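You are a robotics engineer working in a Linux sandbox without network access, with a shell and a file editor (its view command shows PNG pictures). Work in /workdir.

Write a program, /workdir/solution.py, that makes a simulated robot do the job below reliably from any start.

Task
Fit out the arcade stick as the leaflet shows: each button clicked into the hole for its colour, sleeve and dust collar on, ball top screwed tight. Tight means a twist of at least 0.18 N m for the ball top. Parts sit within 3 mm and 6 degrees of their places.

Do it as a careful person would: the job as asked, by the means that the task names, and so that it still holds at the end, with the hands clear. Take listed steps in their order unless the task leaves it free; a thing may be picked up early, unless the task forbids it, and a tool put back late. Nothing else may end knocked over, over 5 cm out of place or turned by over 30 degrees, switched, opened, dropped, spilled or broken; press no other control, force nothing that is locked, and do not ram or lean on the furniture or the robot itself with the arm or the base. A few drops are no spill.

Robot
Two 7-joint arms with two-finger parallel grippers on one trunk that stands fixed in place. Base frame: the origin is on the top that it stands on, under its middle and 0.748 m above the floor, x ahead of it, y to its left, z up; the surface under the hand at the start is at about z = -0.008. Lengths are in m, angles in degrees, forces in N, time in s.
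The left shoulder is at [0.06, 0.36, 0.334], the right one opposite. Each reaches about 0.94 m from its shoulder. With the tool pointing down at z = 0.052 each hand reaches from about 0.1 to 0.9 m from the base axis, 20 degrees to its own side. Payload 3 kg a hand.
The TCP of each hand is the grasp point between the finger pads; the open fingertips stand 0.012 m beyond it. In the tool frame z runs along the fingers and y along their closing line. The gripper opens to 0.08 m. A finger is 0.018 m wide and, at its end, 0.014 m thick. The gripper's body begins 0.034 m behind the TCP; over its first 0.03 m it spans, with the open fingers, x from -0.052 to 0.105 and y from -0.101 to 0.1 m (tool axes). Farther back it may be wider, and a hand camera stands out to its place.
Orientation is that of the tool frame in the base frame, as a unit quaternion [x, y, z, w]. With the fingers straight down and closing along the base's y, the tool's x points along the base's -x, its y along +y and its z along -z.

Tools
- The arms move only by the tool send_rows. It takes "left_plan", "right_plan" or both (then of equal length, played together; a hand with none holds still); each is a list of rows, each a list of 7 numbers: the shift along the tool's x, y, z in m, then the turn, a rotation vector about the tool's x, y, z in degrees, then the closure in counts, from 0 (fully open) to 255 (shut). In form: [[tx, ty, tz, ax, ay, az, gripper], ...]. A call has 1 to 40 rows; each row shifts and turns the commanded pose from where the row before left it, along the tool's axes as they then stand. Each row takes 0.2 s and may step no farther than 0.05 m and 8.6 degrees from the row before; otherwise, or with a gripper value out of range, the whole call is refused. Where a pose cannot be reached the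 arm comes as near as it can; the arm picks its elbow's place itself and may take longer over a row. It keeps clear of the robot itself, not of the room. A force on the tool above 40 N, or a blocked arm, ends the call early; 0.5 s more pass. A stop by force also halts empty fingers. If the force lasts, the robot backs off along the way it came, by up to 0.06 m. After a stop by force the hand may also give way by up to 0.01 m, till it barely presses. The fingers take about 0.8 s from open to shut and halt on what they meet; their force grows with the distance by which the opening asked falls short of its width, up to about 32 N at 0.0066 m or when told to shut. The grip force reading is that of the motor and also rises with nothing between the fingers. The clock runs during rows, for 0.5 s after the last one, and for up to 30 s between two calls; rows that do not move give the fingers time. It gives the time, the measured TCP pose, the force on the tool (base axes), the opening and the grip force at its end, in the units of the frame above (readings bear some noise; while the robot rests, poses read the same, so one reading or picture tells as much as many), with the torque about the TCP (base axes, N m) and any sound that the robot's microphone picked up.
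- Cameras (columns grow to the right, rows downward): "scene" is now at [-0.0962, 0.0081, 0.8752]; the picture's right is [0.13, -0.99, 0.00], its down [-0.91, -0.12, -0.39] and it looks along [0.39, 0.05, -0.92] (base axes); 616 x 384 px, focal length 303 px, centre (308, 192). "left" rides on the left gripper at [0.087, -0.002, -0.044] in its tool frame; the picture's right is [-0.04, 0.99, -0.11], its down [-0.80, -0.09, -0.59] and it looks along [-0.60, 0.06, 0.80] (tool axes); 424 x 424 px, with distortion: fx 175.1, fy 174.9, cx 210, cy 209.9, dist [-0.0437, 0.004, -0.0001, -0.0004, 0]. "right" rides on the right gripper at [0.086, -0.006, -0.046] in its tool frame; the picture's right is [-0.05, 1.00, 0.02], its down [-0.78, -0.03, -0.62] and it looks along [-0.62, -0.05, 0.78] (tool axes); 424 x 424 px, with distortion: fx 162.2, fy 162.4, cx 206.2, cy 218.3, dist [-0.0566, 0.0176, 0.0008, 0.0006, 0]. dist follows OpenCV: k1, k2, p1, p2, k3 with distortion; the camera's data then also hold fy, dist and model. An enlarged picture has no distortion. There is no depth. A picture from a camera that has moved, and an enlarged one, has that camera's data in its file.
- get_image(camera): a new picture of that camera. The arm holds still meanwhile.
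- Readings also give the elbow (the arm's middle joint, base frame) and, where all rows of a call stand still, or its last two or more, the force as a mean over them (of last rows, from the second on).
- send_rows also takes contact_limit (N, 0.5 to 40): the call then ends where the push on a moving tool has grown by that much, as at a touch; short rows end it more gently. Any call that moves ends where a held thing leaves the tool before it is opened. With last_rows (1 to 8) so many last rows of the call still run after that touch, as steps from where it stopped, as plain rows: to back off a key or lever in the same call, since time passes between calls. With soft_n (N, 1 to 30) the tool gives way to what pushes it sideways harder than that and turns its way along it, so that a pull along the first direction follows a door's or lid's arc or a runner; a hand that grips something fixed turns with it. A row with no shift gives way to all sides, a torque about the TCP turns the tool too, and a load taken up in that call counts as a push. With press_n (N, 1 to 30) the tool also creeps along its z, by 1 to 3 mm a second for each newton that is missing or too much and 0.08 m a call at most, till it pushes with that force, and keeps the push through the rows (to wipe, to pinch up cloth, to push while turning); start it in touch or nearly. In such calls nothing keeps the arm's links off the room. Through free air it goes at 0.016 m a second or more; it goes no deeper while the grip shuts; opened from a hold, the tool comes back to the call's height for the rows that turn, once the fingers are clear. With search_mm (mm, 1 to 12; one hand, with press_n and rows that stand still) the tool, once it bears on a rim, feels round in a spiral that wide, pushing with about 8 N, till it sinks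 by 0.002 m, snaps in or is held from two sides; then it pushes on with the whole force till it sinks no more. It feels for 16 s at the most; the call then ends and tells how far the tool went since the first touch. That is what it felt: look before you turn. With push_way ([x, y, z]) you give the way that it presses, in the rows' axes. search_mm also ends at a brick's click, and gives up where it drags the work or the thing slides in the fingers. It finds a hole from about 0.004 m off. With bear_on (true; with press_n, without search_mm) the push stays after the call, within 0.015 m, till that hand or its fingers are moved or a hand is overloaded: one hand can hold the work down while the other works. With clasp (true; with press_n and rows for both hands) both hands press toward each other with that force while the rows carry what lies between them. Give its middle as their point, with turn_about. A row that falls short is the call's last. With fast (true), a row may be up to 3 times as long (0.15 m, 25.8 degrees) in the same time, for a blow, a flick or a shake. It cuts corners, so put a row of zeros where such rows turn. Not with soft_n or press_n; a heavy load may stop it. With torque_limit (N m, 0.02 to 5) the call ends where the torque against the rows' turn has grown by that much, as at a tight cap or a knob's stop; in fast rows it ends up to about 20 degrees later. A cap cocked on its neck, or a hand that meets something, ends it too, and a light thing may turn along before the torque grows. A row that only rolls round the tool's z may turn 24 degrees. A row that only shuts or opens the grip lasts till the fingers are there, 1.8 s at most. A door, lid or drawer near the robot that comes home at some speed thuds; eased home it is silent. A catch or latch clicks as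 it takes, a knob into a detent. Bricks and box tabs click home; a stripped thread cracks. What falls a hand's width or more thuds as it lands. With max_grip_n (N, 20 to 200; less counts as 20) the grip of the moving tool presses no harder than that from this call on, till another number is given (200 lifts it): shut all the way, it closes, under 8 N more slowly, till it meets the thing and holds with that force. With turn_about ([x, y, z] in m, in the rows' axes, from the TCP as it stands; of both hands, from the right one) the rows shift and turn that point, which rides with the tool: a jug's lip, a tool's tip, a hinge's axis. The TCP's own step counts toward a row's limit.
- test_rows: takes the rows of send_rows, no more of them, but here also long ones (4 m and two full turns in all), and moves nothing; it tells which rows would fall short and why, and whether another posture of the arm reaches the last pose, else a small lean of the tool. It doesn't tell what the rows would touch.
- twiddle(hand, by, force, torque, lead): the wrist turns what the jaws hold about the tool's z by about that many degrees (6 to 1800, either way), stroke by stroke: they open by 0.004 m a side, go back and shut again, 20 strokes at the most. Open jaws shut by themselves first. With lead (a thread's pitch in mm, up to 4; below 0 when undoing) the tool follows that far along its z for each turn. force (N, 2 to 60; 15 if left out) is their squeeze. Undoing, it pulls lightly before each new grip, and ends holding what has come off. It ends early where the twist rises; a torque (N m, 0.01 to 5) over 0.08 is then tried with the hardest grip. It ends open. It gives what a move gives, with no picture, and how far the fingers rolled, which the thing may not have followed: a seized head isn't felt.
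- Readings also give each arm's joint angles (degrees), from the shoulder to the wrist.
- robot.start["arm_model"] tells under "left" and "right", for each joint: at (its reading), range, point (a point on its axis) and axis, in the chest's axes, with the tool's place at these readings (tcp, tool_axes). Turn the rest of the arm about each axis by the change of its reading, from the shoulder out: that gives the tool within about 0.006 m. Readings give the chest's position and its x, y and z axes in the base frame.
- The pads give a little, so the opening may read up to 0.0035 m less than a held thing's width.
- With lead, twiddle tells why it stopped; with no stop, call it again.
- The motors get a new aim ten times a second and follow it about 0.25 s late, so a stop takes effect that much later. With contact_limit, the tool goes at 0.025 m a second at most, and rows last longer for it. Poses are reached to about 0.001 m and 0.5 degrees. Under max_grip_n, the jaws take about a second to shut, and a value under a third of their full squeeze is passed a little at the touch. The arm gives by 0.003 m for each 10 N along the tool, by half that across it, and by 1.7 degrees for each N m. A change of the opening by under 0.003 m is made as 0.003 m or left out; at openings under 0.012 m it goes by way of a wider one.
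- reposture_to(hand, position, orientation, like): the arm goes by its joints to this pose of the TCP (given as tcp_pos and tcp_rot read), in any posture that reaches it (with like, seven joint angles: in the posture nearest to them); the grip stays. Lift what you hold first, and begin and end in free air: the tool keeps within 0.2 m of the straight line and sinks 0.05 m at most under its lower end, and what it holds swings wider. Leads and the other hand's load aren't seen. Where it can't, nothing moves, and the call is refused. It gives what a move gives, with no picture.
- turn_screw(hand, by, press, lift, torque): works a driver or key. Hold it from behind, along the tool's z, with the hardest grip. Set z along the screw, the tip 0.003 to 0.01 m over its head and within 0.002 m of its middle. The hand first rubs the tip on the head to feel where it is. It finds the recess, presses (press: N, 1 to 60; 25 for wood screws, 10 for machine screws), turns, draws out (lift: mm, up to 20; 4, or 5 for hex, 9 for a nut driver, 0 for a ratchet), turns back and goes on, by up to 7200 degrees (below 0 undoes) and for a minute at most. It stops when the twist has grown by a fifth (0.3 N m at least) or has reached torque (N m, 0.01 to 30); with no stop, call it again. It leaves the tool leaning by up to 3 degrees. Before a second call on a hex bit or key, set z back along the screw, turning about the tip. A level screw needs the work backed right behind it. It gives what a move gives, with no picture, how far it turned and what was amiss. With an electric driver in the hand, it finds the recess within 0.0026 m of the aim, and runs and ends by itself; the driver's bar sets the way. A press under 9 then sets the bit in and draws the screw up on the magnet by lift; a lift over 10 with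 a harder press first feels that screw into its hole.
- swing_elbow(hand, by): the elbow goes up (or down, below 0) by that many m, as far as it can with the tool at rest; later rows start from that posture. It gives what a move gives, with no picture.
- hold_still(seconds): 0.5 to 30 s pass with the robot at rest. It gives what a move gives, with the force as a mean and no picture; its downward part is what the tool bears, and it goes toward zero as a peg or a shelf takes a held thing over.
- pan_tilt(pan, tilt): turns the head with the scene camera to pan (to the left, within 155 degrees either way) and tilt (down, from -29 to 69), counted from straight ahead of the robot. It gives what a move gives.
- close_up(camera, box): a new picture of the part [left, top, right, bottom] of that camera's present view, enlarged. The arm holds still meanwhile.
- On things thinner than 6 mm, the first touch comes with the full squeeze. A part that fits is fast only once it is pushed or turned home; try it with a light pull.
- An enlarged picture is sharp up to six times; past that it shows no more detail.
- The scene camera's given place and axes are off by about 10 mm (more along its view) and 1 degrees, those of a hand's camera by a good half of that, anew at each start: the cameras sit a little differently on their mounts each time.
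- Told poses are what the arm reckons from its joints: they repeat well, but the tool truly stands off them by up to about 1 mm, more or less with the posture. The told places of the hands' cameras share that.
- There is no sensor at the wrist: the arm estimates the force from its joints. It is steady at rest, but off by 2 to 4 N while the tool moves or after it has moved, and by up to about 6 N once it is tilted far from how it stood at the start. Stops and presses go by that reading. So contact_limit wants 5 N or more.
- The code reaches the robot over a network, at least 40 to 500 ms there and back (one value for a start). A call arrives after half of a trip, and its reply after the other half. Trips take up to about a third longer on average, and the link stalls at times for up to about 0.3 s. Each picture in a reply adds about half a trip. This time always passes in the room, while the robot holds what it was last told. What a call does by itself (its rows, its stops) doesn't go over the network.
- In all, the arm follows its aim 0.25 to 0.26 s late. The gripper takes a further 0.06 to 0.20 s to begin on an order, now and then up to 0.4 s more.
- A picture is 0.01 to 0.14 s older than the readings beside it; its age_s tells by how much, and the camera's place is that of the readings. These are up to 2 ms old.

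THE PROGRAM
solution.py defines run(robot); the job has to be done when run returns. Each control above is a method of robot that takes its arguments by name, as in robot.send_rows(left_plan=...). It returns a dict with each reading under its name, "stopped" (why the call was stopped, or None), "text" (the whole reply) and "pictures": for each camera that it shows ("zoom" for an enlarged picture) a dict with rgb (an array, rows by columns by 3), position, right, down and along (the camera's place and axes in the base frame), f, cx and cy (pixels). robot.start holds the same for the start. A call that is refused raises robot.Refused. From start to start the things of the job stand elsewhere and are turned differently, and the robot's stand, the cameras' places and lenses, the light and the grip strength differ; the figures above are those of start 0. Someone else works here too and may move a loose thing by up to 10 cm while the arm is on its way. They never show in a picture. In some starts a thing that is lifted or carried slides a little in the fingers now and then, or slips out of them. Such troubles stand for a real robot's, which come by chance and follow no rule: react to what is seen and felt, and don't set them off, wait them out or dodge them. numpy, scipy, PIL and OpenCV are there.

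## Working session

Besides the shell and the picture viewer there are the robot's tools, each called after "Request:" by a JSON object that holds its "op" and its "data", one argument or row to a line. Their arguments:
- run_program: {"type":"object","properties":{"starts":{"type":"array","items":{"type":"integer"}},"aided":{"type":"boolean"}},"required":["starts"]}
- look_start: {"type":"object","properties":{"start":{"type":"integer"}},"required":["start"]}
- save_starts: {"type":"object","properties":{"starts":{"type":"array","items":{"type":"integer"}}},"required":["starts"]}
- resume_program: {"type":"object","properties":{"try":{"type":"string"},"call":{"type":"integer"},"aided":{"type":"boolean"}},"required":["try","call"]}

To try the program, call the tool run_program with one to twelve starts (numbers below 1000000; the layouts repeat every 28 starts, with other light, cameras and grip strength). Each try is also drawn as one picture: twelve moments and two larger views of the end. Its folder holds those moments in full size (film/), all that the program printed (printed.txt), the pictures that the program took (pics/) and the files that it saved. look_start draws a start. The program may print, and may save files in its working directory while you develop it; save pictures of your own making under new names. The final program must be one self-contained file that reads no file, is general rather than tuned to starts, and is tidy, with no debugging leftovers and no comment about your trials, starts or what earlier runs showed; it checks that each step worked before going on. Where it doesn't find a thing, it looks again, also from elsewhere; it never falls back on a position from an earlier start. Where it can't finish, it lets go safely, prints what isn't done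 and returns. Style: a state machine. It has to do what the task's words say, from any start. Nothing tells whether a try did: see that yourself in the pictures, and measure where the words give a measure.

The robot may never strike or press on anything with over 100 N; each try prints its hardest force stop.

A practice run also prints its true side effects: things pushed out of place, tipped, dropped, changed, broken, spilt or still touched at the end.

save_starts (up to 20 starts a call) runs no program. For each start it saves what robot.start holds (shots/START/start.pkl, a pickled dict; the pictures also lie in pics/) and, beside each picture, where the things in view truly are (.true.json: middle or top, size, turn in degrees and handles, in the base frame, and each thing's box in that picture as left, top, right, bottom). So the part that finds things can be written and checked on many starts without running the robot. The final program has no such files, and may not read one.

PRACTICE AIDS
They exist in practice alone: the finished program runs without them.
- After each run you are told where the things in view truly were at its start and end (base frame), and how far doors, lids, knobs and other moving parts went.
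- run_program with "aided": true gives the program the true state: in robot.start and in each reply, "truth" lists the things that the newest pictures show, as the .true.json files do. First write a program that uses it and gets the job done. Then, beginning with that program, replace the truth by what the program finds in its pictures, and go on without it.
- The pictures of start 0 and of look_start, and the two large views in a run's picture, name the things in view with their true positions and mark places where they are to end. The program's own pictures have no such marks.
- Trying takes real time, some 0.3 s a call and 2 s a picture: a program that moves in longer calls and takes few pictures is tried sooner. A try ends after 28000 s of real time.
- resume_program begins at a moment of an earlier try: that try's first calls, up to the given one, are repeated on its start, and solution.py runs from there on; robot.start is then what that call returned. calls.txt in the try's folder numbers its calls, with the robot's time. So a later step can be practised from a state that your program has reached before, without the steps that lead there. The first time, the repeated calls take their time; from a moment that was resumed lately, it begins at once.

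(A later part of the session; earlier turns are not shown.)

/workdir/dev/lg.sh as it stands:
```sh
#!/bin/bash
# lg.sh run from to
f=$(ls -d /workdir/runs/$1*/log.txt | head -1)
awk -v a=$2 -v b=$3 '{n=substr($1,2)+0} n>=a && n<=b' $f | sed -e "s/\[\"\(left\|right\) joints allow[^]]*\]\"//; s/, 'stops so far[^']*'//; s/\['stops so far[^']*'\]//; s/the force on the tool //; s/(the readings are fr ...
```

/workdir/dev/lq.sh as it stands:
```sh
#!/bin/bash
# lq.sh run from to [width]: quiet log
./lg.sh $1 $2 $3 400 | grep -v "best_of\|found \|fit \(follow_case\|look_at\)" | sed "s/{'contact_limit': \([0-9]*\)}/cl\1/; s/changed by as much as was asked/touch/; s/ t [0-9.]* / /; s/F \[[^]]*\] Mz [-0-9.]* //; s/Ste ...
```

```bash
cd /workdir/dev; cat src/80_job.py | head -520
```

```text
# ---------------------------------------------------------------- the job

Step = namedtuple("Step", "kind hole")

# pan, tilt
HEAD_POSES = [(0, 66), (14, 60), (-8, 69), (24, 55)]
# yaw, pitch, distance, slant
CALIBRATION_VIEWS = [(0, 0, 0.24, 25), (-60, 25, 0.17, 40), (-130, 0, 0.17, 35), (-40, -20, 0.25, 15),
                     (40, 0, 0.16, 35), (90, 28, 0.24, 15), (150, 0, 0.17, 35)]
HOLE_ORDER = (3, 2, 1, 0, 7, 6, 5, 4)
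PRESS_FORCE = 32
TIGHTENING_TORQUE = 0.3
LAST_TWIST = 6
MOST_TRIES = 20
MOST_SEARCHES = 6


class Job:
    """The state machine: each state does one thing, checks it, and returns the next state."""

    def __init__(self, robot):
        self.rig = Rig(robot)
        self.arms = self.rig.arms
        self.room = Room([arm.chain.shoulder for arm in self.arms])
        self.steps = None
        self.arm = self.part = self.stance = self.overview = None
        self.last_seen = self.fasten = self.first_stroke = None
        self.avoided = []
        self.tries = self.carries = self.turned = self.vain_searches = 0
        self.ball_upright = True

    def run(self):
        state = self.make_way
        while state:
            try:
                state = state()
            except (Setback, ValueError) as setback:
                print(f"{state.__name__}: {setback}")
                self.tries += 1
                state = self.recover if self.tries <= MOST_TRIES else self.finish

    @property
    def seat(self):
        return self.room.seat(*self.steps[0])

    def seat_of(self, part):
        return self.room.seat(*next(step for step in self.steps if step.kind == part.kind))

    # ------------------------------------------------------------ getting to know the place

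    def make_way(self):
        """Raises both arms out of the scene camera's view."""
        for arm in self.arms:
            arm.move(np.array([*arm.position[:2], max(arm.position[2], 0.42)]), step=0.04)
        for arm in sorted(self.arms, key=lambda arm: arm.position[1] * arm.chain.side):
            try:
                arm.reposture(arm.parking())
            except Refusal:
                arm.move(arm.chain.forward(arm.parking())[0])
                arm.reposture(arm.parking())
        pan, tilt = HEAD_POSES[self.tries % len(HEAD_POSES)]
        self.rig.act("pan_tilt", pan=pan, tilt=tilt)
        return self.survey

    def survey(self):
        """Finds the case and reads the leaflet, with the hand cameras if the scene camera can't."""
        room = self.room
        self.overview = self.rig.overview("scene", np.zeros(6))
        room.case = find_case(Map(self.overview, CASE_HEIGHT), {})
        if not room.case:
            raise Setback("the case isn't in sight")
        views = itertools.chain([self.overview], (self.rig.overview(arm.name, arm.fix) for arm in self.arms))
        leaflet = next(filter(None, (find_leaflet(Map(view, room.table)) for view in views)), None)
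        if not leaflet:
            raise Setback("the leaflet can't be read")
        colours, room.card = leaflet
        self.steps = [Step(f"{colours[hole]} button", hole) for hole in HOLE_ORDER]
        self.steps += [Step(kind, None) for kind in ("sleeve", "collar", "ball top")]
        room.wanted = Counter(step.kind for step in self.steps)
        self.read_room()
        return self.calibrate

    def calibrate(self):
        """Looks at the case from several sides to learn its size and how the cameras really sit."""
        room, sightings = self.room, [("scene", self.overview, self.room.case)]
        for arm in self.arms:
            middle = room.case.place(HOLES.mean(0))
            for wish in CALIBRATION_VIEWS:
                view = self.view_from(arm, middle, 0.1, wish[0] - 45 * arm.chain.side, *wish[1:])
                seen = view and find_case(Map(view, middle[2], around(middle, 0.2)), {}, arm.fingers())
                if seen:
                    sightings.append((arm.name, view, seen))
                    middle[:2] = seen.place(HOLES.mean(0))[:2]
        fixes, case, error = adjust(sightings, room.case)
        if len(sightings) < 5 or error > 0.001:
            raise Setback("the views of the case don't agree")
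        for arm in self.arms:
            arm.fix = fixes.get(arm.name, arm.fix)
        self.rig.scene_fix, room.case, room.doubt = fixes["scene"], case, 0.0
        self.overview = View(self.overview.picture, self.rig.scene_fix)
        self.read_room()
        self.tries = 0
        return self.choose

    def read_room(self):
        """Enters what the overview shows into the room."""
        room = self.room
        top = Map(self.overview, room.table)
        _, room.card = find_leaflet(top) or (None, room.card)
        room.corner, room.other_mat = find_corner(top, room.card), find_other_mat(top)
        room.parts = find_parts(self.overview, room)

    # ------------------------------------------------------------ fetching a part

    def choose(self):
        """Picks the part, the arm and the grip for the next step, or a part that has to go out of the way first."""
        self.tries += 1
        if not self.steps or self.tries > MOST_TRIES or self.vain_searches > MOST_SEARCHES:
            return self.finish
        parts = [part for part in self.room.parts if part.kind == self.steps[0].kind and (part.score >= SURE or self.tries > 1)]
        options = self.ways_to_take(parts) or self.ways_to_take(
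            [other for part in parts for other in parts_in_the_way(self.arms, self.room, part, self.seat)])
        options = options or [(take.cost + self.dislike(take), take, part)
                              for part in parts for take in freeing_stances(self.arms, self.room, part)]
        for _, stance, part in sorted(options, key=lambda option: option[0])[:12]:
            self.use(stance.arm)
            if stance.arm.can_reach(stance.low, stance.rotation):
                self.stance, self.part = stance, part
                return self.approach
        if options:
            return self.choose
        for part in parts:
            part.score = min(part.score, SURE - 0.1)
        return self.recover

    def ways_to_take(self, parts):
        options = []
        for part in parts:
            takes, direct = plan_fetch(self.arms, self.room, part, self.seat_of(part))
            extra = 10 * (not direct) + 30 * (part.score < SURE)
            options += [(take.cost + extra + (take.arm is not self.arm) + self.dislike(take), take, part) for take in takes]
        return options

    def approach(self):
        """Goes over the part and sees where it is now."""
        arm, stance, room, expected = self.stance.arm, self.stance, self.room, self.part
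        self.last_seen = expected.position
        self.use(arm)
        self.avoided.append(stance)
        try:
            self.travel(stance.joints)
        except Refusal:
            return self.choose
        arm.set_opening(stance.opening)
        view = arm.look(expected.position, 0.06)
        blind = room.hidden_share(view.origin, expected) > 0.5
        fresh = [expected] if blind else self.note_parts(view, expected.position, 0.07, expected)
        near = [part for part in fresh if part.kind == expected.kind and norm(part.position - expected.position) < 0.015]
        if not near:
            self.note_parts(arm.look(expected.position, 0.14), expected.position, 0.16)
            return self.choose
        self.part = near[0]
        low = stance.low + grip_point(self.part, stance.rotation, room) - grip_point(expected, stance.rotation, room)
        planner = Planner(arm, room, arm.asked_opening, without=self.part)
        if self.part.axis @ expected.axis < 0.98 or planner.hand_gaps(planner.hand, low, stance.rotation).min() < 0.0005:
            return self.choose
        if not arm.can_slide(low, stance.rotation):
            return self.choose
        self.stance = stance._replace(low=low, high=stance.high + (low - stance.low) * (1, 1, 0))
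        return self.grasp

    def grasp(self):
        """Lowers the fingers round the part, shuts them and lifts."""
        arm, stance, part = self.arm, self.stance, self.part
        over = self.room.support(part.position) + part.scale * BALL.height + 0.005 - lowest_tip(stance.rotation)[2]
        way = stance.high - stance.low
        arm.move(stance.low + way * min(1.0, (over - stance.low[2]) / way[2]), stance.rotation, 0.005, contact_limit=10)
        if not self.lower(stance.low, 0.003):
            raise Setback(f"the hand met something on its way down to the {part.kind}")
        arm.set_opening(0)
        if not 0.6 * part.shape.width < arm.opening < stance.opening - 0.004:
            raise Setback(f"the fingers didn't get the {part.kind}")
        arm.hold(part)
        self.avoided.pop()
        self.room.parts.remove(part)
        self.carries = 0
        arm.move(stance.high, stance.rotation, step=0.012)
        return self.carry

    def search(self):
        """Looks for a missing part with the hand cameras, from another side in each round."""
        room, kind = self.room, self.steps[0].kind
        x, y = np.meshgrid(np.arange(BEHIND, 0.8, 0.0125), np.arange(-0.4, 0.8, 0.0125))
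        cells = np.stack([x.ravel(), y.ravel(), np.full(x.size, room.table + 0.008)], 1)
        chance = self.chances(cells, kind)
        for _ in range(18):
            if any(part.kind == kind and part.score >= SURE for part in room.parts):
                break
            cell = cells[np.argmax(cv2.GaussianBlur(chance.reshape(x.shape), (0, 0), 4.5).ravel() * np.sqrt(chance))]
            chance[norm(cells - cell) < 0.03] *= 0.1
            yaw = np.degrees(np.arctan2(*(room.case.position - cell)[1::-1])) + 100 * self.vain_searches
            for arm in self.nearest_arms(cell):
                view = self.view_from(arm, cell, 0.13, yaw, 0, 0.22, 20)
                if view:
                    self.note_parts(view, cell, 0.17)
                    near = np.flatnonzero(norm(cells - cell) < 0.13)
                    seen = view.holds(view.project(cells[near]), 25) & room.in_sight(view.origin, cells[near], [room.case_solid()])
                    chance[near[seen]] *= 0.01
                    break
        else:
            self.vain_searches += 1
        self.ball_upright &= self.seat.shape is not BALL
        return self.choose

    def inspect_ball(self):
        """Looks at the loose ball top from all round; it stands upright if there is no clear sign of its bore."""
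        for ball in [part for part in self.room.parts if part.shape is BALL]:
            signs = [(1, -UP)]
            for arm, yaw in itertools.product(self.nearest_arms(ball.position), range(-150, 180, 60)):
                view = self.view_from(arm, ball.position, 0.035, yaw - 15 * arm.chain.side, 0, 0.16, 62)
                signs += signs_of_bore(view, ball, arm.fingers()) if view else []
                clearness, bore = max(signs, key=lambda sign: sign[0])
                if clearness > 2.5:
                    break
            ball.axes = self.room.ball_axes = axes_along(-bore)
            self.ball_upright = ball.tilt < UPRIGHT
        return self.choose

    # ------------------------------------------------------------ fitting a part

    def carry(self):
        """Brings the part over its seat, if this grip can seat it."""
        arm = self.arm
        self.carries += 1
        if not self.check_grip() or abs(arm.held.axis[1]) > 0.06 or abs(upright_pitch(arm.held)) > 42:
            return self.set_down
        if arm.held.kind != self.seat.kind or self.carries > 3 or arm.held.shape is BALL and not self.ball_upright:
            return self.set_down
        places = seating_stances(arm, self.room, arm.held, self.seat)
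        return self.insert if self.bring(places) else self.set_down

    def insert(self):
        """Lines the part up with its seat by sight and lowers it by touch."""
        arm, room, rotation = self.arm, self.room, self.stance.rotation
        planned = self.seat.position
        self.look_at_case(self.seat.position)
        if norm(self.seat.position - planned) > 0.006:
            return self.carry
        seat, entry = self.seat, entry_height(self.seat, room)
        for gap in (0.005, 0.002):
            if not self.check_grip() or arm.carried().tilt > 2.5:
                raise Setback(f"the {seat.kind} has slid in the fingers")
            aim = np.array([*seat.position[:2], entry + gap]) - rotation @ arm.held.foot
            arm.move(aim, rotation, step=0.005, contact_limit=10)
        low = release_point(arm.held, seat, rotation, room)
        low[:2] = aim[:2]
        if seat.shape is BALL:
            arm.feel(low - 0.003 * UP)
            return self.catch_thread
        self.rig.heard_snap = False
        ease = self.ease_in if seat.shape is BUTTON else self.ease_on
        if not self.lower(low, 0.0012) and not ease(low[2]):
            self.avoided.append(self.stance)
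            raise Setback(f"the {seat.kind} didn't find its seat")
        self.let_go()
        return self.check_seat

    def check_seat(self):
        """Sees whether the part has come to rest in its seat."""
        if not self.is_seated(self.arm.look(self.seat.position, 0.035)):
            raise Setback(f"the {self.seat.kind} isn't seen in its seat")
        return self.press if self.seat.shape is BUTTON else self.tick_off

    def press(self):
        """Pushes the button home, little by little, till it clicks.

        The fingers hold its plunger by friction alone, so that they give way when it strikes the plate.
        """
        arm, seat, self.fasten = self.arm, self.seat, self.press
        plunger = seat.foot + UP * (seat.scale * PLUNGER_MIDDLE + UNCLICKED)
        arm.set_opening(seat.scale * PLUNGER_WIDTH + 0.008)
        self.go_over(lambda rotation: plunger - lowest_tip(rotation))
        arm.move(self.stance.low + 0.007 * UP, self.stance.rotation, step=0.005, contact_limit=10)
        if not self.lower(self.stance.low, 0.0015):
            raise Setback("the hand met something on its way down to the button")
        unloaded, push = arm.reading("contact_force")[2], 0
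        arm.set_opening(0)
        while not self.rig.heard_snap and push < PRESS_FORCE and arm.aim[0][2] > self.stance.low[2] - 0.016:
            stopped = arm.play(arm.line(arm.aim[0] - 0.0015 * UP, None, 0.0006))
            push = PRESS_FORCE if stopped else arm.reading("contact_force")[2] - unloaded
        arm.ease_off()
        home = self.rig.heard_snap or arm.tug()
        arm.set_opening(self.stance.opening)
        arm.rise(self.stance.high[2])
        if not home:
            self.fasten = None
            raise Setback("the button didn't click")
        return self.tick_off

    def catch_thread(self):
        """Turns the ball top, still held, till a light pull shows that it is on the thread."""
        arm, pivot = self.arm, self.seat.position
        planner = Planner(arm, self.room, arm.opening)
        for _ in range(2):
            arm.play(arm.arc(pivot, planner.free_turn(arm.joints, pivot, -30), 8, 0.0005))
            self.turned = planner.free_turn(arm.joints, pivot, 90)
            arm.play(arm.arc(pivot, self.turned, 6, 0.0005), torque_limit=TIGHTENING_TORQUE)
            if arm.tug():
                self.fasten = self.screw
                self.let_go()
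                return self.screw
        print("catch_thread: the thread hasn't caught")
        arm.rise(self.stance.high[2])
        return self.set_down

    def screw(self):
        """Sets the open fingers round the ball top, in a posture that leaves room to turn."""
        thread_left = self.seat.scale * max(0.0, THREAD_LENGTH - THREAD_LEAD * self.turned / 360)
        planned = self.seat.position
        options = [stance for arm in self.arms for stance in turning_stances(arm, self.room, self.seat.moved(UP * thread_left))]
        if not options:
            raise Setback("no hand can get at the ball top")
        stance = min(options, key=lambda stance: stance.cost + 2 * (stance.arm is not self.arm) + self.dislike(stance))
        self.use(stance.arm)
        self.avoided.append(stance)
        self.travel(stance.joints)
        self.arm.set_opening(stance.opening)
        self.look_at_case(planned)
        shift = self.seat.position - planned
        self.stance = stance._replace(low=stance.low + shift, high=stance.high + shift)
        self.arm.move(self.stance.high)
        if not self.lower(self.stance.low, 0.004):
            raise Setback("the hand met something on its way down to the ball top")
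        self.avoided.pop()
        self.first_stroke = None
        return self.stroke

    def stroke(self):
        """Turns the open hand back, grips, and turns the ball top on till the stroke ends or it resists."""
        arm, pivot = self.arm, self.seat.position
        if self.turned > 2 * 360 * THREAD_LENGTH / THREAD_LEAD:
            raise Setback("the ball top doesn't get tight")
        planner = Planner(arm, self.room, self.stance.opening)
        arm.play(arm.arc(pivot, planner.free_turn(arm.joints, pivot, -STROKE / (1 if self.first_stroke else 2)), 8.5))
        arm.set_opening(0)
        if arm.opening < 0.6 * BALL.width:
            self.fasten = None
            raise Setback("the ball top isn't on the shaft")
        stroke, before = max(0, planner.free_turn(arm.joints, pivot, STROKE + LAST_TWIST) - LAST_TWIST), arm.rotation
        resisted = arm.play(arm.arc(pivot, stroke, 8.5, THREAD_LEAD * stroke / 360), torque_limit=TIGHTENING_TORQUE + 0.05)
        self.turned += max(angle_between(before, arm.rotation), 20)
        if resisted:
            return self.tighten
        arm.set_opening(self.stance.opening)
        self.first_stroke = self.first_stroke or (stroke, arm.reading("elbow"))
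        if stroke > max(20, 0.6 * self.first_stroke[0]) and norm(arm.reading("elbow") - self.first_stroke[1]) < 0.06:
            return self.stroke
        if self.first_stroke[0] <= 20:
            self.avoided.append(self.stance)
        arm.rise(self.stance.high[2])
        return self.screw

    def tighten(self):
        """Twists the ball top slowly, and reads that twist from what goes when the fingers open."""
        arm = self.arm
        arm.play(arm.arc(self.seat.position, LAST_TWIST, 1))
        twist = arm.reading("moment")[2]
        arm.set_opening(self.stance.opening)
        if twist - arm.reading("moment")[2] < TIGHTENING_TORQUE:
            return self.stroke
        arm.rise(self.stance.high[2])
        return self.check_seat

    def tick_off(self):
        kind, hole = self.steps.pop(0)
        if hole is None:
            self.room.on_shaft.append(kind)
        else:
            self.room.case.fitted[hole] = KINDS[kind][1]
        self.room.wanted[kind] -= 1
        self.tries = self.vain_searches = 0
        self.avoided, self.last_seen, self.fasten = [], None, None
        print(f"fitted: {kind}")
        return self.choose

    def set_down(self):
        """Stands the part on a free spot, as upright as the hand can, to take it anew.

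        To right an overturned collar the hand has to lie so flat that it lets go a little above the top.
        """
        arm, room, held = self.arm, self.room, self.arm.held
        planner = Planner(arm, room, approach_opening(held))
        wished = upright_pitch(held) if abs(held.axis[1]) < 0.3 else self.stance.pitch
        pitches = sorted({float(np.clip(wished, -limit, limit)) for limit in range(0, 85, 3)}, key=abs)[::-1]
        lift = 0.032 * (held.shape is COLLAR and wished > 90)
        awaited = [part for part in room.parts if part.kind == self.steps[0].kind != held.kind]
        spots = [spot for spot in free_spots(room) if all(norm(spot - part.position) > 0.22 for part in awaited)]
        for pitch, spot in itertools.product(pitches, spots[:30:3] + spots[30::12]):
            def aim(rotation):
                turned = held.moved(0, rotation)
                return spot + UP * (turned.depth() + lift) - turned.position

            places = stances(planner, [pitch], aim, room.case.position[2] + CARRY_HEIGHT, range(0, 360, 30))
            standing = Part(held.kind, held.scale, spot + UP * held.height / 2)
            if places and plan_fetch(self.arms, room, standing, self.seat_of(held))[1] and self.bring(places):
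                break
        else:
            raise Setback(f"there is no place to set the {held.kind} down")
        if not arm.feel(self.stance.low + 0.012 * UP, 0.004):
            arm.feel(self.stance.low - 0.004 * UP * (not lift))
        self.let_go()
        self.note_parts(arm.look(spot, 0.08), spot, 0.09)
        return self.inspect_ball if self.seat.shape is BALL else self.choose

    # ------------------------------------------------------------ trouble and the end

    def recover(self):
        """Gets the hand up and clear, and finds out what has become of the part."""
        arm, room = self.arm, self.room
        if room.doubt:
            self.arm = None
            return self.make_way
        if arm:
            arm.play([arm.aim] * 2)
            if arm.held and arm.opening < 0.6 * arm.held.shape.width:
                self.last_seen, arm.held = arm.position, None
            if not arm.held and arm.opening > arm.asked_opening + 0.003:
                arm.set_opening(arm.opening + 0.008)
            arm.rise(max(room.case.position[2] + CARRY_HEIGHT, self.stance.high[2] if self.stance else 0))
            if arm.held:
                return self.carry
        self.look_over()
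        if arm and self.fasten:
            self.use(arm)
            return self.fasten
        lost_near_seat = self.last_seen is not None and norm((self.last_seen - self.seat.position)[:2]) < 0.12
        return self.review_seat if lost_near_seat else self.search

    def review_seat(self):
        """Looks whether a part that was last known near its seat has come to rest in it."""
        for arm in self.nearest_arms(self.seat.position):
            view = self.view_from(arm, self.seat.position, 0.035, -45 * arm.chain.side, 0, 0.15, 40)
            if view:
                self.look_at_case(self.seat.position)
                if self.is_seated(view):
                    return {BUTTON: self.press, BALL: self.screw}.get(self.seat.shape, self.tick_off)
        return self.search

    def finish(self):
        """Puts down what is held, takes the hands away and tells what isn't done."""
        for act in (self.set_down, self.lay_down, self.withdraw, self.withdraw):
            try:
                if self.arm and (self.arm.held or act == self.withdraw):
                    act()
            except Setback as setback:
                print(f"finish: {setback}")
        if self.steps is None:
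            print("not done: nothing was fitted")
        for kind, hole in self.steps or []:
            print(f"not done: {kind}" + ("" if hole is None else f" in hole {hole + 1}"))

    def lay_down(self):
        """Lowers the held part onto whatever is under it."""
        self.stance = self.stance._replace(high=self.arm.position, rotation=self.arm.rotation)
        for level in np.arange(self.arm.position[2], self.room.table, -0.05):
            if self.arm.feel(np.array([*self.stance.high[:2], level - 0.05]), 0.003):
                break
        self.let_go()

    def withdraw(self):
        self.use(None)

    # ------------------------------------------------------------ moving

    def use(self, arm):
        """Makes an arm the working one, after the other has been parked."""
        if self.arm and self.arm is not arm:
            self.travel(self.arm.parking())
        self.arm = arm

    def nearest_arms(self, point):
        """The arms, first the one that reaches a point with more ease."""
        return sorted(self.arms, key=lambda arm: abs(norm((point - arm.chain.shoulder)[:2]) - 0.55))

    def travel(self, joints):
        """Takes the working arm to a posture by a clear way, and by another if the robot refuses that."""
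        arm = self.arm
        planner = Planner(arm, self.room, arm.opening)
        if self.steps and self.seat.shape is BALL:
            planner.solids.append(bulk(self.seat.moved(UP * THREAD_LENGTH)))
        for _ in range(4):
            for posture in planner.route(arm.joints, joints):
                try:
                    arm.reposture(posture)
                except Refusal:
                    pose = arm.chain.forward(posture)[:2]
                    if planner.slide(arm.joints, [pose]) is None or not arm.can_slide(*pose):
                        arm.refused = np.vstack([arm.refused, posture])
                        break
                    arm.move(*pose)
            else:
                return
            if np.allclose(posture, joints):
                break
        raise Refusal("the robot finds no way there")

    def bring(self, places):
        """Takes the hand over one of the stances, in straight lines if it can; returns whether there was one."""
        arm = self.arm
        if not places:
            return False
        planner = Planner(arm, self.room, arm.opening)
        places = sorted(places, key=lambda place: place.cost + self.dislike(place) + angle_between(place.rotation, arm.rotation) / 90)
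        good = [place for place in places if place.cost < places[0].cost + 2]
        for rise, place in itertools.product((0, 0.035, 0.1), good[:6]):
            level = max(arm.position[2], place.high[2]) + rise
            poses = [(np.array([*arm.position[:2], level]), arm.rotation), (np.array([*place.high[:2], level]), place.rotation),
                     (place.high, place.rotation)]
            run = planner.slide(arm.joints, poses)
            if run is None:
```

```bash
cd /workdir/dev; sed -n 520,700p src/80_job.py
```

```text
            if run is None:
                continue
            down, _ = arm.chain.follow(run[-1:], place.low, place.rotation)
            if planner.strain(down) < planner.strain(place.joints[None]) + 1.5 and arm.can_pass(poses):
                for position, rotation in poses:
                    if norm(position - arm.position) > 0.003 or angle_between(rotation, arm.rotation) > 2:
                        arm.move(position, rotation)
                break
        else:
            place = places[0]
            self.travel(place.joints)
        self.stance = place
        if not arm.can_slide(place.low, place.rotation):
            self.avoided.append(place)
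            arm.out_of_reach.append((place.low, place.rotation))
            raise Setback("the arm can't go down there")
        return True

    def go_over(self, aim):
        """Takes the empty hand over aim(rotation), as upright as it can be there."""
        planner = Planner(self.arm, self.room, self.arm.opening)
        hover = self.seat.position[2] + self.seat.height / 2 + 0.035
        if not any(self.bring(stances(planner, pitches, aim, hover)) for pitches in PITCH_TIERS):
            raise Setback(f"the hand can't get at the {self.seat.kind}")

    def lower(self, point, step):
        """Lowers the hand by touch, past light brushes; returns whether it got to the point."""
        for _ in range(3):
            level = self.arm.position[2]
            if not self.arm.feel(point, step) or self.arm.position[2] < point[2] + 0.002:
                return True
            if self.arm.position[2] > level - 0.0007:
                break
        return False

    def ease_in(self, level):
        """Lowers a stuck button from where the rim has pushed it, then from round there; returns whether it went in."""
        arm = self.arm
        for start in arm.position + np.vstack([0 * UP, circle(0.001, 6)]):
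            arm.play(arm.line(start + 0.001 * UP, None, 0.001))
            if self.lower(np.array([*start[:2], level]), 0.0012):
                return True
        return False

    def ease_on(self, level):
        """Has the hand feel a stuck sleeve or collar onto the shaft and pushes it down; returns whether it is on."""
        arm, shoulder = self.arm, self.room.case.place(SHAFT + SHAFT_SHOULDER * UP)
        for _ in range(3):
            arm.play([arm.aim] * 3, press_n=6, search_mm=3, push_way=(-UP @ arm.rotation).tolist())
            if arm.carried().foot[2] < shoulder[2] - 0.003:
                arm.play(arm.line(np.array([*arm.position[:2], level]), None, 0.0012), contact_limit=20)
                return True
        return False

    def dislike(self, stance):
        """Extra cost for stances like those that have failed in this step."""
        return 4 * sum(other.arm is stance.arm and norm(other.low - stance.low) < 0.02
                       and angle_between(other.rotation, stance.rotation) < 25 for other in self.avoided) ** 2

    def let_go(self):
        arm = self.arm
        self.last_seen = arm.position
        arm.set_opening(arm.opening + 0.008)
        arm.held = None
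        arm.move(self.stance.high, self.stance.rotation, step=0.01)

    # ------------------------------------------------------------ looking

    def look_over(self):
        """Parks the arms and finds the case and the loose parts anew from above."""
        room = self.room
        self.use(None)
        self.overview = self.rig.overview("scene", self.rig.scene_fix)
        self.follow_case(find_case(Map(self.overview, room.case.position[2]), room.case.fitted), self.overview)
        hidden = [part for part in room.parts if not self.is_overseen(part.position + circle(part.radius + 0.01, 8)).all()]
        loose = [part for part in find_parts(self.overview, room) if norm(part.position - self.seat.position) > 0.004]
        room.parts = surest(loose + hidden, room.wanted)

    def is_overseen(self, points):
        """Whether the scene camera sees points past the case and the parked arms."""
        screens = [self.room.case_solid()] + [solid for arm in self.arms for solid in arm.solids(arm.parking())]
        return self.room.in_sight(self.overview.origin, points, screens)

    def chances(self, cells, kind):
        """How likely a missing part is at each cell: most near its last place, where the scene camera can't see."""
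        room, (foot, axes, _) = self.room, self.room.card
        overseen = np.concatenate([self.is_overseen(some) for some in np.array_split(cells, 8)])
        chance = np.where(overseen | ((cells - foot) @ axes[:, 0] > 0.1), 0.03, 1.0)
        chance *= np.exp(-(norm(cells - (room.case.position if self.last_seen is None else self.last_seen)) / 0.3) ** 2)
        chance += sum(norm(cells - part.position) < 0.03 for part in room.parts if part.kind == kind)
        return chance * (distances(cells, room.furniture() + [room.case_solid()]).min(1) > 0.005)

    def view_from(self, arm, point, radius, *wish):
        """A close-up of a point from about the wished side, or None if the arm can't see it."""
        joints = Planner(arm, self.room, FULL_OPENING).viewpoint(point + UP * (0.005 + self.room.doubt), *wish)
        if joints is None:
            return None
        self.use(arm)
        try:
            self.travel(joints)
        except Refusal:
            return None
        if arm.asked_opening < FULL_OPENING:
            arm.set_opening(FULL_OPENING)
        return arm.look(point, radius)

    def note_parts(self, view, middle, radius, expected=None):
        """Brings the room's parts up to date with a hand camera's view; returns those that it shows."""
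        room = self.room
        fresh = find_parts(view, room, around(middle, radius), self.arm.fingers(), expected)

        def trust(part):
            if part in fresh:
                return part.score + (part.score >= SURE)
            return part.score - 0.3 * (norm(part.position - middle) < 0.7 * radius)

        old = [part for part in room.parts if part is not expected and trust(part) > SURE - 0.3]
        room.parts = surest(fresh + old, room.wanted, trust)
        return [part for part in room.parts if part in fresh]

    def look_at_case(self, point):
        """Measures the case anew near a point, and looks farther if it has been moved."""
        arm, case = self.arm, self.room.case
        point = np.array([*point[:2], case.position[2]])
        hiders = arm.fingers() + [points for points, _ in (arm.carried().pieces() if arm.held else [])]
        view = arm.look(point, 0.085)
        seen = max((fit(view, case, CASE_SLACK, (reach, 0.002, 0.001), hiders) for reach in (0.002, 0.005)), key=score)
        if seen.score > 0.55:
            self.room.case = seen
            return
        view = arm.look(point, 0.25)
        if not self.follow_case(find_case(Map(view, point[2], around(point, 0.3)), case.fitted, hiders), view):
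            raise Setback("the case isn't where it was")

    def follow_case(self, seen, view):
        """Takes over the place of the case as it was seen; returns whether it was seen."""
        case = self.room.case
        if seen and norm(seen.rim() - case.rim())[:2].max() > 0.004:
            moved = copy.copy(case)
            moved.position = view.on_level(view.project(seen.position), case.position[2])
            moved.axes = spin(UP, np.arctan2(seen.axes[1, 0], seen.axes[0, 0]))
            self.room.case = fit(view, moved, CASE_SLACK, (0.005, 0.002, 0.001))
        return seen is not None

    def check_grip(self):
        """Sees how the part sits in the fingers now; returns whether that could be made out."""
        arm = self.arm
        if arm.opening < 0.6 * arm.held.shape.width:
            raise Setback(f"the {arm.held.kind} has left the fingers")
        part, hiders = arm.carried(), arm.fingers()
        view = arm.look(part.position, 0.032)
        best = fit(view, part, (0.0003, 0.0005, 0.0005, 0.2, 0.2, 0), (0.0015, 0.001), hiders, arm.rotation)
        slid = fit(view, part, (0.003, 0.0007, 0.004, 1, 6, 1), (0.01, 0.004, 0.002, 0.001, 0.001), hiders, arm.rotation)
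        if slid.score > best.score + 0.1:
            best = slid
        if best.score > 0.55:
            arm.hold(best)
        return best.score > 0.55

    def is_seated(self, view):
        """Whether the working hand's view shows the step's part in its seat; a dark one has to stand out from the plate."""
        part = self.seat.moved(UP * UNCLICKED / 2 * (self.seat.shape is BUTTON))
        seen = fit(view, part, (0.0005, 0.0005, 0.002, 0.5, 0.5, 0), (0.004, 0.002, 0.001), self.arm.fingers())
        own, plate = (colour_at(view, ring).max() for ring in (part.position + circle(0.8 * part.radius), part.foot + circle(0.03)))
        return seen.score > 0.55 and norm(seen.position - part.position) < 0.0025 and (part.look != "dark" or own < plate / 2)


def run(robot):
    Job(robot).run()
```

```bash
cd /workdir/dev; cat src/65_arm.py; cat t_leaf.py; cat resume.sh
```

```text
# ---------------------------------------------------------------- the robot

FULL_OPENING = 0.08
FINGERTIP = 0.012
FINGER_HALF_WIDTH = 0.009


class Setback(Exception):
    """A step didn't go as planned."""


class Refusal(Setback):
    """The robot wouldn't do a call, and nothing has moved."""


def fill(low, high, radius):
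    """Spheres (x, y, z, radius) that fill a box."""
    lines = [np.linspace(a + radius, b - radius, int((b - a - 2 * radius) / (1.6 * radius) + 1.99))
             for a, b in zip(low, high)]
    return np.array([(*centre, radius) for centre in itertools.product(*lines)])


PALM = np.concatenate([fill((-0.021, -0.103, -0.0535), (0.021, 0.103, -0.0335), 0.01),
                       fill((-0.023, -0.104, -0.108), (0.023, 0.104, -0.038), 0.023),
                       fill((-0.033, -0.095, -0.155), (0.033, 0.095, -0.089), 0.033),
                       fill((-0.033, -0.05, -0.12), (0.033, 0.05, -0.054), 0.033),
                       fill((-0.054, -0.022, -0.054), (-0.044, 0.022, -0.044), 0.005),
                       fill((-0.055, -0.023, -0.085), (-0.027, 0.023, -0.044), 0.014)])
HAND_CAMERA = np.array([(0.092, 0, -0.066, 0.023), (0.062, 0, -0.081, 0.011), (0.043, 0, -0.088, 0.011)])
FINGER = np.concatenate([fill((-0.009, 0, -0.008), (0.009, 0.014, FINGERTIP), 0.004),
                         fill((-0.011, 0.003, -0.04), (0.011, 0.028, -0.008), 0.011)])


def hand_spheres(opening):
    """Spheres that cover the gripper and its camera, in the tool frame."""
    finger = FINGER + (0, opening / 2, 0, 0)
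    return np.concatenate([PALM, HAND_CAMERA, finger, finger * (1, -1, 1, 1)])


class Rig:
    """The robot with its latest readings and its scene camera."""

    def __init__(self, robot):
        self.robot, self.readings = robot, robot.start
        self.arms = [Arm(self, "left"), Arm(self, "right")]
        self.scene_fix = np.zeros(6)
        self.heard_snap = False

    def act(self, tool, **arguments):
        try:
            self.readings = getattr(self.robot, tool)(**arguments)
        except self.robot.Refused as refusal:
            raise Refusal(f"{tool} was refused: {refusal}") from None
        self.heard_snap |= any(line.startswith("heard") and "snap" in line for line in self.readings["text"].splitlines())
        return self.readings

    def close_up(self, camera, low, high):
        return self.robot.close_up(camera=camera, box=[float(v) for v in (*low, *high)])["pictures"]["zoom"]

    def overview(self, camera, fix, tiles=3):
        """A sharp view of the work area."""
        whole = View(self.robot.get_image(camera=camera)["pictures"][camera])
        (near, right), (far, left) = WORK_AREA
        corners = whole.project(np.array([(near, 0, 0), (0.1, left, 0), (0.1, right, 0), (far + 0.1, 0, 0)]))
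        low, high = np.maximum(corners.min(0), 1), np.minimum(corners.max(0), whole.size - 1)
        size = whole.size * min(0.98, np.max((high - low) / whole.size))
        low = np.clip((low + high - size) / 2, 2, whole.size - size - 2)
        cells = [low + size * cell / tiles for cell in itertools.product(range(tiles), repeat=2)]
        return View(stitch([self.close_up(camera, cell - 1, cell + size / tiles + 1) for cell in cells]), fix)


class Arm:
    """One arm with its gripper and camera.

    aim is the pose that it was last told; held is the part in its fingers, in the tool frame.
    """

    def __init__(self, rig, name):
        self.rig, self.name = rig, name
        self.chain = Chain(rig.readings, name)
        self.lens = rig.readings["pictures"][name]
        self.mount = {key: self.lens[key] @ self.rotation for key in ("right", "down", "along")}
        self.eye = (self.lens["position"] - self.position) @ self.rotation
        self.fix = np.zeros(6)
        self.aim = self.position, self.rotation
        self.asked_opening = FULL_OPENING
        self.held = None
        self.refused = np.empty((0, 7))
        self.out_of_reach = []
        self.visited = []

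    def reading(self, what):
        return np.array(self.rig.readings[f"{self.name}_{what}"])

    @property
    def position(self):
        return self.reading("tcp_pos")

    @property
    def rotation(self):
        return Rotation.from_quat(self.reading("tcp_rot")).as_matrix()

    @property
    def joints(self):
        return self.reading("joint angles")

    @property
    def opening(self):
        return float(self.reading("opening"))

    def carried(self):
        return self.held.moved(self.position, self.rotation)

    def hold(self, part):
        self.held = part.moved(-self.position @ self.rotation, self.rotation.T)

    def camera_at(self, position, rotation):
        told = {key: rotation @ axis for key, axis in self.mount.items()}
        return View(dict(self.lens, position=position + rotation @ self.eye, **told), self.fix)

    def look(self, point, radius):
        """A close-up from the hand camera of what lies within a radius of a point."""
        whole = self.camera_at(self.position, self.rotation)
        pixels = whole.project(point + radius * np.concatenate([circle(1), [UP / 2, -UP / 2]]))
        low, high = np.clip([pixels.min(0), pixels.max(0)], 0, whole.size)
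        size = whole.size * np.clip(np.max((high - low) / whole.size), 1 / 6, 0.95)
        low = np.clip((low + high - size) / 2, 1, whole.size - size - 1)
        return View(self.rig.close_up(self.name, low, low + size), self.fix)

    def fingers(self):
        """Corners of the blocks of the gripper that the hand camera can't see through."""
        gap, blocks = self.opening / 2, [((-0.03, 0.03), (-0.102, 0.102), (-0.04, -0.034))]
        for side in (-1, 1):
            blocks += [((-0.009, 0.009), (side * gap, side * (gap + 0.014)), (-0.007, FINGERTIP)),
                       ((-0.01, 0.01), (side * (gap + 0.009), side * (gap + 0.026)), (-0.034, -0.007))]
        return [self.position + np.array(list(itertools.product(*block))) @ self.rotation.T for block in blocks]

    def solids(self, joints):
        """The arm in a posture, as an obstacle."""
        position, rotation, centres = self.chain.forward(joints)
        links = [post(centre, 0, 0, pad=radius + SELF_DISTANCE) for centre, radius in zip(centres, self.chain.ball_radius)]
        links.append(post(self.chain.shoulder - 0.15 * UP, 0.058, 0.18, pad=SELF_DISTANCE))
        return links + [box((-0.055, -0.105, -0.1), (0.11, 0.105, 0.015), position, rotation, pad=SELF_DISTANCE)]

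    def line(self, position, rotation, step):
        """Poses on a straight way from the present aim."""
        start, axes = self.aim
        turn = np.zeros(3) if rotation is None else Rotation.from_matrix(axes.T @ rotation).as_rotvec()
        count = int(np.clip(np.ceil(max(norm(position - start) / step, np.degrees(norm(turn)) / 6)), 1, 40))
        return [(start + share * (position - start), axes @ Rotation.from_rotvec(share * turn).as_matrix())
                for share in np.linspace(0, 1, count + 1)[1:]]

    def arc(self, pivot, degrees, step, sink=0.0):
        """Poses of a clockwise turn about the upright line through a pivot."""
        start, axes = self.aim
        shares = np.linspace(0, 1, 2 + int(abs(degrees) / step))[1:]
        return [(pivot + turn @ (start - pivot) - share * sink * UP, turn @ axes)
                for share, turn in zip(shares, spin(UP, -np.radians(degrees) * shares))]

    def plan(self, poses):
        """The rows that lead from the present aim through poses; the robot takes shifts to 0.1 mm."""
        (start, axes), rows = self.aim, []
        for position, rotation in poses:
            shift = np.round((position - start) @ axes, 4)
            turn = Rotation.from_matrix(axes.T @ rotation).as_rotvec(degrees=True)
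            rows.append([*shift.tolist(), *turn.tolist(), float(255 * (1 - self.asked_opening / FULL_OPENING))])
            start, axes = start + axes @ shift, rotation
        return {f"{self.name}_plan": rows}

    def play(self, poses, **options):
        """Goes through poses; returns why that was stopped, if it was."""
        stopped = self.rig.act("send_rows", **self.plan(poses), **options)["stopped"]
        self.aim = (self.position, self.rotation) if stopped or "press_n" in options else poses[-1]
        return stopped

    def can_pass(self, poses):
        """Whether the robot would go through poses in straight lines."""
        return "fall short" not in self.rig.robot.test_rows(**self.plan(poses))["text"]

    def can_slide(self, position, rotation):
        return self.can_pass(self.line(position, rotation, 0.02))

    def can_reach(self, position, rotation):
        """Whether the robot has any posture for a pose."""
        if not self.fell_short(position, rotation):
            if "no clear posture" not in self.rig.robot.test_rows(**self.plan([(position, rotation)]))["text"]:
                return True
            self.out_of_reach.append((position, rotation))
        return False

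    def fell_short(self, position, rotation):
        """Whether a pose much like this one has proved out of reach."""
        return any(norm(position - place) < 0.0025 and angle_between(rotation, axes) < 6 for place, axes in self.out_of_reach)

    def move(self, position, rotation=None, step=0.02, **options):
        """Goes straight to a pose."""
        for _ in range(3):
            stopped = self.play(self.line(position, rotation, step), **options)
            if stopped:
                raise Setback(stopped)
            if norm(position - self.position) < 0.002:
                return
            self.aim = self.position, self.rotation
        raise Setback("the arm fell short of its aim")

    def rise(self, level):
        """Goes straight up to a level, also out of a touch."""
        for _ in range(3):
            goal = np.array([*self.aim[0][:2], max(level, self.position[2])])
            if not self.play(self.line(goal, None, 0.01)):
                return
        raise Setback("the hand can't be raised")

    def feel(self, position, step=0.0012):
        """Creeps towards a point; returns whether a touch stopped it."""
        start, axes = self.aim
        stopped = self.play(self.line(position, None, step), contact_limit=6)
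        if stopped and "as was asked" not in stopped:
            raise Setback(stopped)
        if stopped:
            way = unit(position - start)
            self.aim = start + way * dot(self.position - start, way), axes
        return bool(stopped)

    def ease_off(self):
        """Takes away the hand's downward push."""
        self.play(self.line(np.array([*self.aim[0][:2], self.position[2]]), None, 0.002))

    def tug(self):
        """Whether what the fingers hold stays put under a light pull."""
        self.ease_off()
        rest = self.aim[0]
        self.play(self.line(rest + 0.003 * UP, None, 0.0008))
        fast = self.position[2] < rest[2] + 0.0015
        self.play(self.line(rest, None, 0.001))
        return fast

    def set_opening(self, opening):
        self.asked_opening = min(opening, FULL_OPENING)
        self.play([self.aim] * 2)

    def reposture(self, joints):
        position, rotation, _ = self.chain.forward(joints)
        self.visited = self.visited[-11:] + [self.joints]
        stopped = self.rig.act("reposture_to", hand=self.name, position=position.tolist(), like=joints.tolist(),
                               orientation=Rotation.from_matrix(rotation).as_quat().tolist())["stopped"]
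        arrived = not stopped and norm(position - self.position) < 0.002
        self.aim = (position, rotation) if arrived else (self.position, self.rotation)
        if stopped:
            raise Setback(stopped)

    def parking(self):
        """The posture in which the arm is high up and out of the scene camera's way, its elbow off the wall."""
        postures = self.chain.postures(np.array([0.45, 0.28 * self.chain.side, 0.55]), FINGERS_DOWN, 1.0)
        elbows = self.chain.forward(postures)[2][:, self.chain.ball_link == 3][:, 1]
        return postures[np.argmin(norm(elbows - (0, 0.32 * self.chain.side, 0.7)) + np.abs(postures[:, 2]) / 5000)]
from stl import *
I=[]
for run in sys.argv[1:]:
    j=state(run); M=picmap(run); c=sorted(M)[9]; v=getview(run,c,j); foot,axes,w=j.room.card
    u,h=np.meshgrid(np.linspace(-.5,.5,620),np.linspace(.718,0,445))
    im=sample(v.picture['rgb'],v.project(foot+w*(u[...,None]*-axes[:,1]+h[...,None]*axes[:,2])))
    im=np.clip(im*235./np.percentile(im,90),0,255).astype(np.uint8); cv2.putText(im,run[4:]+' '+''.join(s.kind[0] for s in j.steps[:8]),(330,28),0,.6,(255,0,0),2); I.append(im)
mont(I,2)
#!/bin/bash
# resume.sh run call [extra]: builds a debug solution that goes on from a dumped state
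cd /workdir/dev; f=$(ls ../runs/$1*/state_$2.pkl | head -1)
python3 -c "
import base64,zlib,sys
print('STATE=',base64.b64encode(zlib.compress(open('$f','rb').read())))" > /tmp/state.py
shift; shift; ./build.sh debug /tmp/state.py "$@"
```

```bash
cd /workdir/dev; ls ../runs | tail -26; ./lq.sh 050_start119015 490 506 200; echo; ./lq.sh 050_start439567 481 498 200
```

```text
047_start250022
048_start812023
049_start14597
049_start151104
049_start257019
049_start344380
049_start492974
049_start615738
049_start623627
049_start687825
049_start77862
049_start852407
049_start853733
049_start925412
050_start119015
050_start206390
050_start245788
050_start291172
050_start311874
050_start313681
050_start439567
050_start698316
050_start778259
050_start832270
050_start931798
050_start96993
[490] . send l 2 [ 219.6 -232.5 10.8] op 0.0323 
[491] . send l 8 [ 219.4 -232.2 95.4] op 0.0323 
[491] -> carry cpu 0.0
[492] fit check_grip ball top [ 218.3 -231.9 91.6] tilt 0.0 s 0.95 err [-1.7 -0.9 -0.4] truetilt 0 moved [-0.3 -1.1 0.7]
[492] fit check_grip ball top [ 217.9 -232.5 91.2] tilt 0.1 s 0.98 err [-2.1 -1.5 -0.8] truetilt 0 moved [-1. -1.2 1.1]
[494] . send l 2 [ 218.9 -232.5 120.5] op 0.0323 
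[495] . send l 20 [321.9 136.4 120.8] op 0.0323 
[496] -> insert cpu 0.5
[496] stance 'ball top', hole=None) left cost 3.5 pitch -0 yaw -90 [321.8 135.9 93.2]
[497] fit <genexpr> case s 1.00 moved [ 0.7 -2.1 -0. ] 0.31
[497] fit <genexpr> case s 1.00 moved [ 0.7 -2.1 -0. ] 0.31
[498] fit check_grip ball top [320.2 135.7 117.3] tilt 0.0 s 0.95 err [-1.8 -2.3 -0.7] truetilt 0 moved [-0.4 -0.6 -0.3]
[498] fit check_grip ball top [320.2 135.1 117. ] tilt 0.1 s 1.00 err [-1.8 -2.9 -1. ] truetilt 0 moved [-1. -0.6 0. ]
[499] . send l 5 cl10 [322.2 133.8 97.7] op 0.0323 
[500] fit check_grip ball top [320.8 133. 93.4] tilt 0.0 s 1.00 err [-1.2 -2. -0.6] truetilt 0 moved [-0. 0.3 0.8]
[500] fit check_grip ball top [320.9 132.7 93.2] tilt 0.4 s 1.00 err [-1.1 -2.3 -0.8] truetilt 0 moved [-0.4 0.3 1. ]
[501] . send l 1 cl10 [322.2 133.9 95.5] op 0.0323 
[502] . send l 5 cl6 [322.2 133.9 92.8] op 0.0323 row 5 : touch 
[502] -> catch_thread cpu 0.1
[503] . send l 4 [321.6 134.7 92.7] op 0.0323 
[504] . send l 16 {'torque_limit': 0.3} [322. 132.5 92.8] op 0.0323 
[505] . send l 1 [321.9 132.5 92.8] op 0.0323 
[506] . send l 4 [322.1 132.6 95.5] op 0.0323 

[481] . send l 8 [432.1 298.4 100.9] op 0.0348 
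[481] -> carry cpu 0.0
[482] fit check_grip ball top [432.5 298.4 98.6] tilt 0.0 s 1.00 err [ 0.5 0.4 -0.4] truetilt 0 moved [-0.2 0.2 -0.6]
[482] fit check_grip ball top [432.6 298.4 98.6] tilt 0.4 s 1.00 err [ 0.6 0.4 -0.4] truetilt 0 moved [-0.3 0.2 -0.6]
[483] . repo l 0 [486.5 389. 105.9] op 0.0348 [ 21 8 -23 151 -24 23 8] 
[484] . repo l 0 [515. 474.6 119.9] op 0.0348 [ 26 11 -41 148 -46 13 20] 
[485] . repo l 0 [513.6 548.5 136.6] op 0.0348 [ 28 15 -54 145 -67 4 31] 
[486] . repo l 0 [480.1 612.6 156.3] op 0.0348 [ 30 18 -69 142 -90 -6 44] 
[487] . repo l 0 [372.6 624.8 129.1] op 0.0348 [ 29 22 -80 149 -104 -15 46] 
[488] . repo l 0 [254.3 610.4 118.5] op 0.0348 [ 26 24 -86 152 -127 -23 59] 
[489] . repo l 0 [137.4 571.8 129.4] op 0.0348 [ 23 26 -95 158 -146 -31 66] 
[490] -> insert cpu 0.9
[490] stance 'ball top', hole=None) left cost 5.7 pitch 10 yaw -10 [138. 571.8 101.2]
[491] fit <genexpr> case s 0.72 moved [-0.1 0.4 0. ] 0.03
[491] fit <genexpr> case s 0.72 moved [-0.1 0.4 0. ] 0.03
[492] fit check_grip ball top [138. 572.3 127. ] tilt 0.3 s 1.00 err [-0. 0.3 -0. ] truetilt 0 moved [-0.2 0.5 0.1]
[492] fit check_grip ball top [138.3 572.2 126.8] tilt 0.4 s 1.00 err [ 0.3 0.2 -0.2] truetilt 0 moved [-0.5 0.5 0.2]
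[493] . send l 5 cl10 [137.6 571.5 106.4] op 0.0348 
[494] fit check_grip ball top [138. 571.4 103.9] tilt 0.3 s 1.00 err [ 1. 0.4 -0.1] truetilt 0 moved [ 0.1 -0.6 0.2]
[494] fit check_grip ball top [137.9 571.4 103.9] tilt 0.3 s 1.00 err [ 0.9 0.4 -0.1] truetilt 0 moved [ 0.2 -0.6 0.1]
[495] . send l 1 cl10 [137.2 572.4 103.6] op 0.0348 
[496] . send l 5 cl6 [137.8 572.3 101.2] op 0.0345 row 5 : touch 
[496] -> catch_thread cpu 0.1
[497] . send l 1 [137.8 572.3 101.2] op 0.0345 
[498] . send l 5 {'torque_limit': 0.3} [138.2 572.4 101.1] op 0.0345 
```

```bash
cd /workdir/dev; ./lq.sh 050_start119015 484 491 200; echo ...; ./lq.sh 050_start119015 506 570 170 | grep -v "repo " | head -90
```

```text
[484] . repo l 0 [ 223.2 -230.2 96.6] op 0.0314 [ 44 35 31 112 -28 40 -27] 
[485] . send l 2 [ 223.1 -230.1 96.5] op 0.0474 
[487] -> grasp cpu 0.3
[488] . send l 11 cl10 [ 219.8 -232.6 41.2] op 0.0474 
[489] . send l 11 cl6 [ 219.6 -232.5 10.8] op 0.0474 
[490] . send l 2 [ 219.6 -232.5 10.8] op 0.0323 
[491] . send l 8 [ 219.4 -232.2 95.4] op 0.0323 
[491] -> carry cpu 0.0
...
[506] . send l 4 [322.1 132.6 95.5] op 0.0323 
[507] . send l 4 [322.2 132.6 92.9] op 0.0323 
[508] . send l 4 [322.5 133.1 92.9] op 0.0323 
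[509] . send l 16 {'torque_limit': 0.3} [320.6 131.4 93.1] op 0.0323 
[510] . send l 1 [320.5 131.4 93.1] op 0.0323 
[511] . send l 4 [320.5 131.5 95.8] op 0.0323 
[512] . send l 4 [320.8 131.5 93.5] op 0.0323 
[512] PRINT catch_thread: the thread hasn't caught
[513] . send l 3 [320.6 131.6 121. ] op 0.0323 
[513] -> set_down cpu 0.1
[521] . send l 18 cl6 [340.1 298.3 24. ] op 0.032 
[522] . send l 14 cl6 [339.9 298.2 10.7] op 0.032 row 14 : touch 
[523] . send l 2 [339.9 298.2 10.6] op 0.04 
[524] . send l 9 [339.7 297.9 95.6] op 0.04 
[525] -> inspect_ball cpu 1.1
[533] . send r 2 [379.6 335.7 41.6] op 0.08 
[534] fit signs_of_bore ball top [340.4 298.9 7.1] tilt 60.9 s 1.00 err [ 0.4 0.9 -0.9] truetilt 0 moved [-0.2 0.2 -1.3]
[534] signs [(0.6, 77), (0.5, 62)] err [0.7 0.8 0.3] truetilt 0
[536] fit signs_of_bore ball top [340.9 296.7 5.7] tilt 60.6 s 1.00 err [ 0.9 -1.3 -2.3] truetilt 0 moved [ 0.2 -2.1 -2.6]
[536] signs [(0.6, 53), (0.1, 66)] err [0.7 0.8 0.3] truetilt 0
[539] fit signs_of_bore ball top [341.4 298.4 6.8] tilt 60.5 s 1.00 err [ 1.4 0.4 -1.2] truetilt 0 moved [ 0.7 -0.4 -1.5]
[539] signs [(0.5, 144), (0.3, 66)] err [0.7 0.8 0.3] truetilt 0
[541] fit signs_of_bore ball top [341.8 299.6 6.3] tilt 61.0 s 1.00 err [ 1.8 1.6 -1.7] truetilt 0 moved [ 1.1 0.9 -2.1]
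[541] signs [(0.4, 56), (0.2, 105)] err [0.7 0.8 0.3] truetilt 0
[544] fit signs_of_bore ball top [340.7 300. 6.2] tilt 61.0 s 1.00 err [ 0.7 2. -1.8] truetilt 0 moved [ 0.1 1.2 -2.1]
[544] signs [(0.8, 143), (0.4, 105)] err [0.7 0.8 0.3] truetilt 0
[546] fit signs_of_bore ball top [340.6 299. 6.7] tilt 61.0 s 1.00 err [ 0.6 1. -1.3] truetilt 0 moved [-0.1 0.3 -1.6]
[546] signs [(0.7, 60), (0.4, 75)] err [0.7 0.8 0.3] truetilt 0
[554] . send l 2 [391.1 316.4 45.6] op 0.08 
[555] fit signs_of_bore ball top [339.6 298.7 5.7] tilt 60.0 s 1.00 err [-0.4 0.7 -2.3] truetilt 0 moved [-1.1 -0. -2.7]
[555] signs [(0.4, 52), (0.4, 75)] err [0.7 0.8 0.3] truetilt 0
[561] fit signs_of_bore ball top [340.1 298.2 5.9] tilt 59.9 s 0.96 err [ 0.1 0.2 -2.1] truetilt 0 moved [-0.6 -0.6 -2.4]
[561] signs [(0.3, 55), (0.5, 66)] err [0.7 0.8 0.3] truetilt 0
[566] fit signs_of_bore ball top [341.3 296.2 4.9] tilt 59.7 s 1.00 err [ 1.3 -1.8 -3.1] truetilt 0 moved [ 0.6 -2.6 -3.5]
[566] signs [(0.4, 57), (0.2, 63)] err [0.7 0.8 0.3] truetilt 0
[568] fit signs_of_bore ball top [341. 297.3 6.1] tilt 59.9 s 1.00 err [ 1. -0.7 -1.9] truetilt 0 moved [ 0.4 -1.4 -2.3]
[568] signs [(0.4, 51), (0.6, 118)] err [0.7 0.8 0.3] truetilt 0
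[570] fit signs_of_bore ball top [341.2 297.2 6.3] tilt 60.2 s 1.00 err [ 1.2 -0.8 -1.7] truetilt 0 moved [ 0.5 -1.5 -2. ]
[570] signs [(0.3, 140), (0.6, 137)] err [0.7 0.8 0.3] truetilt 0
```

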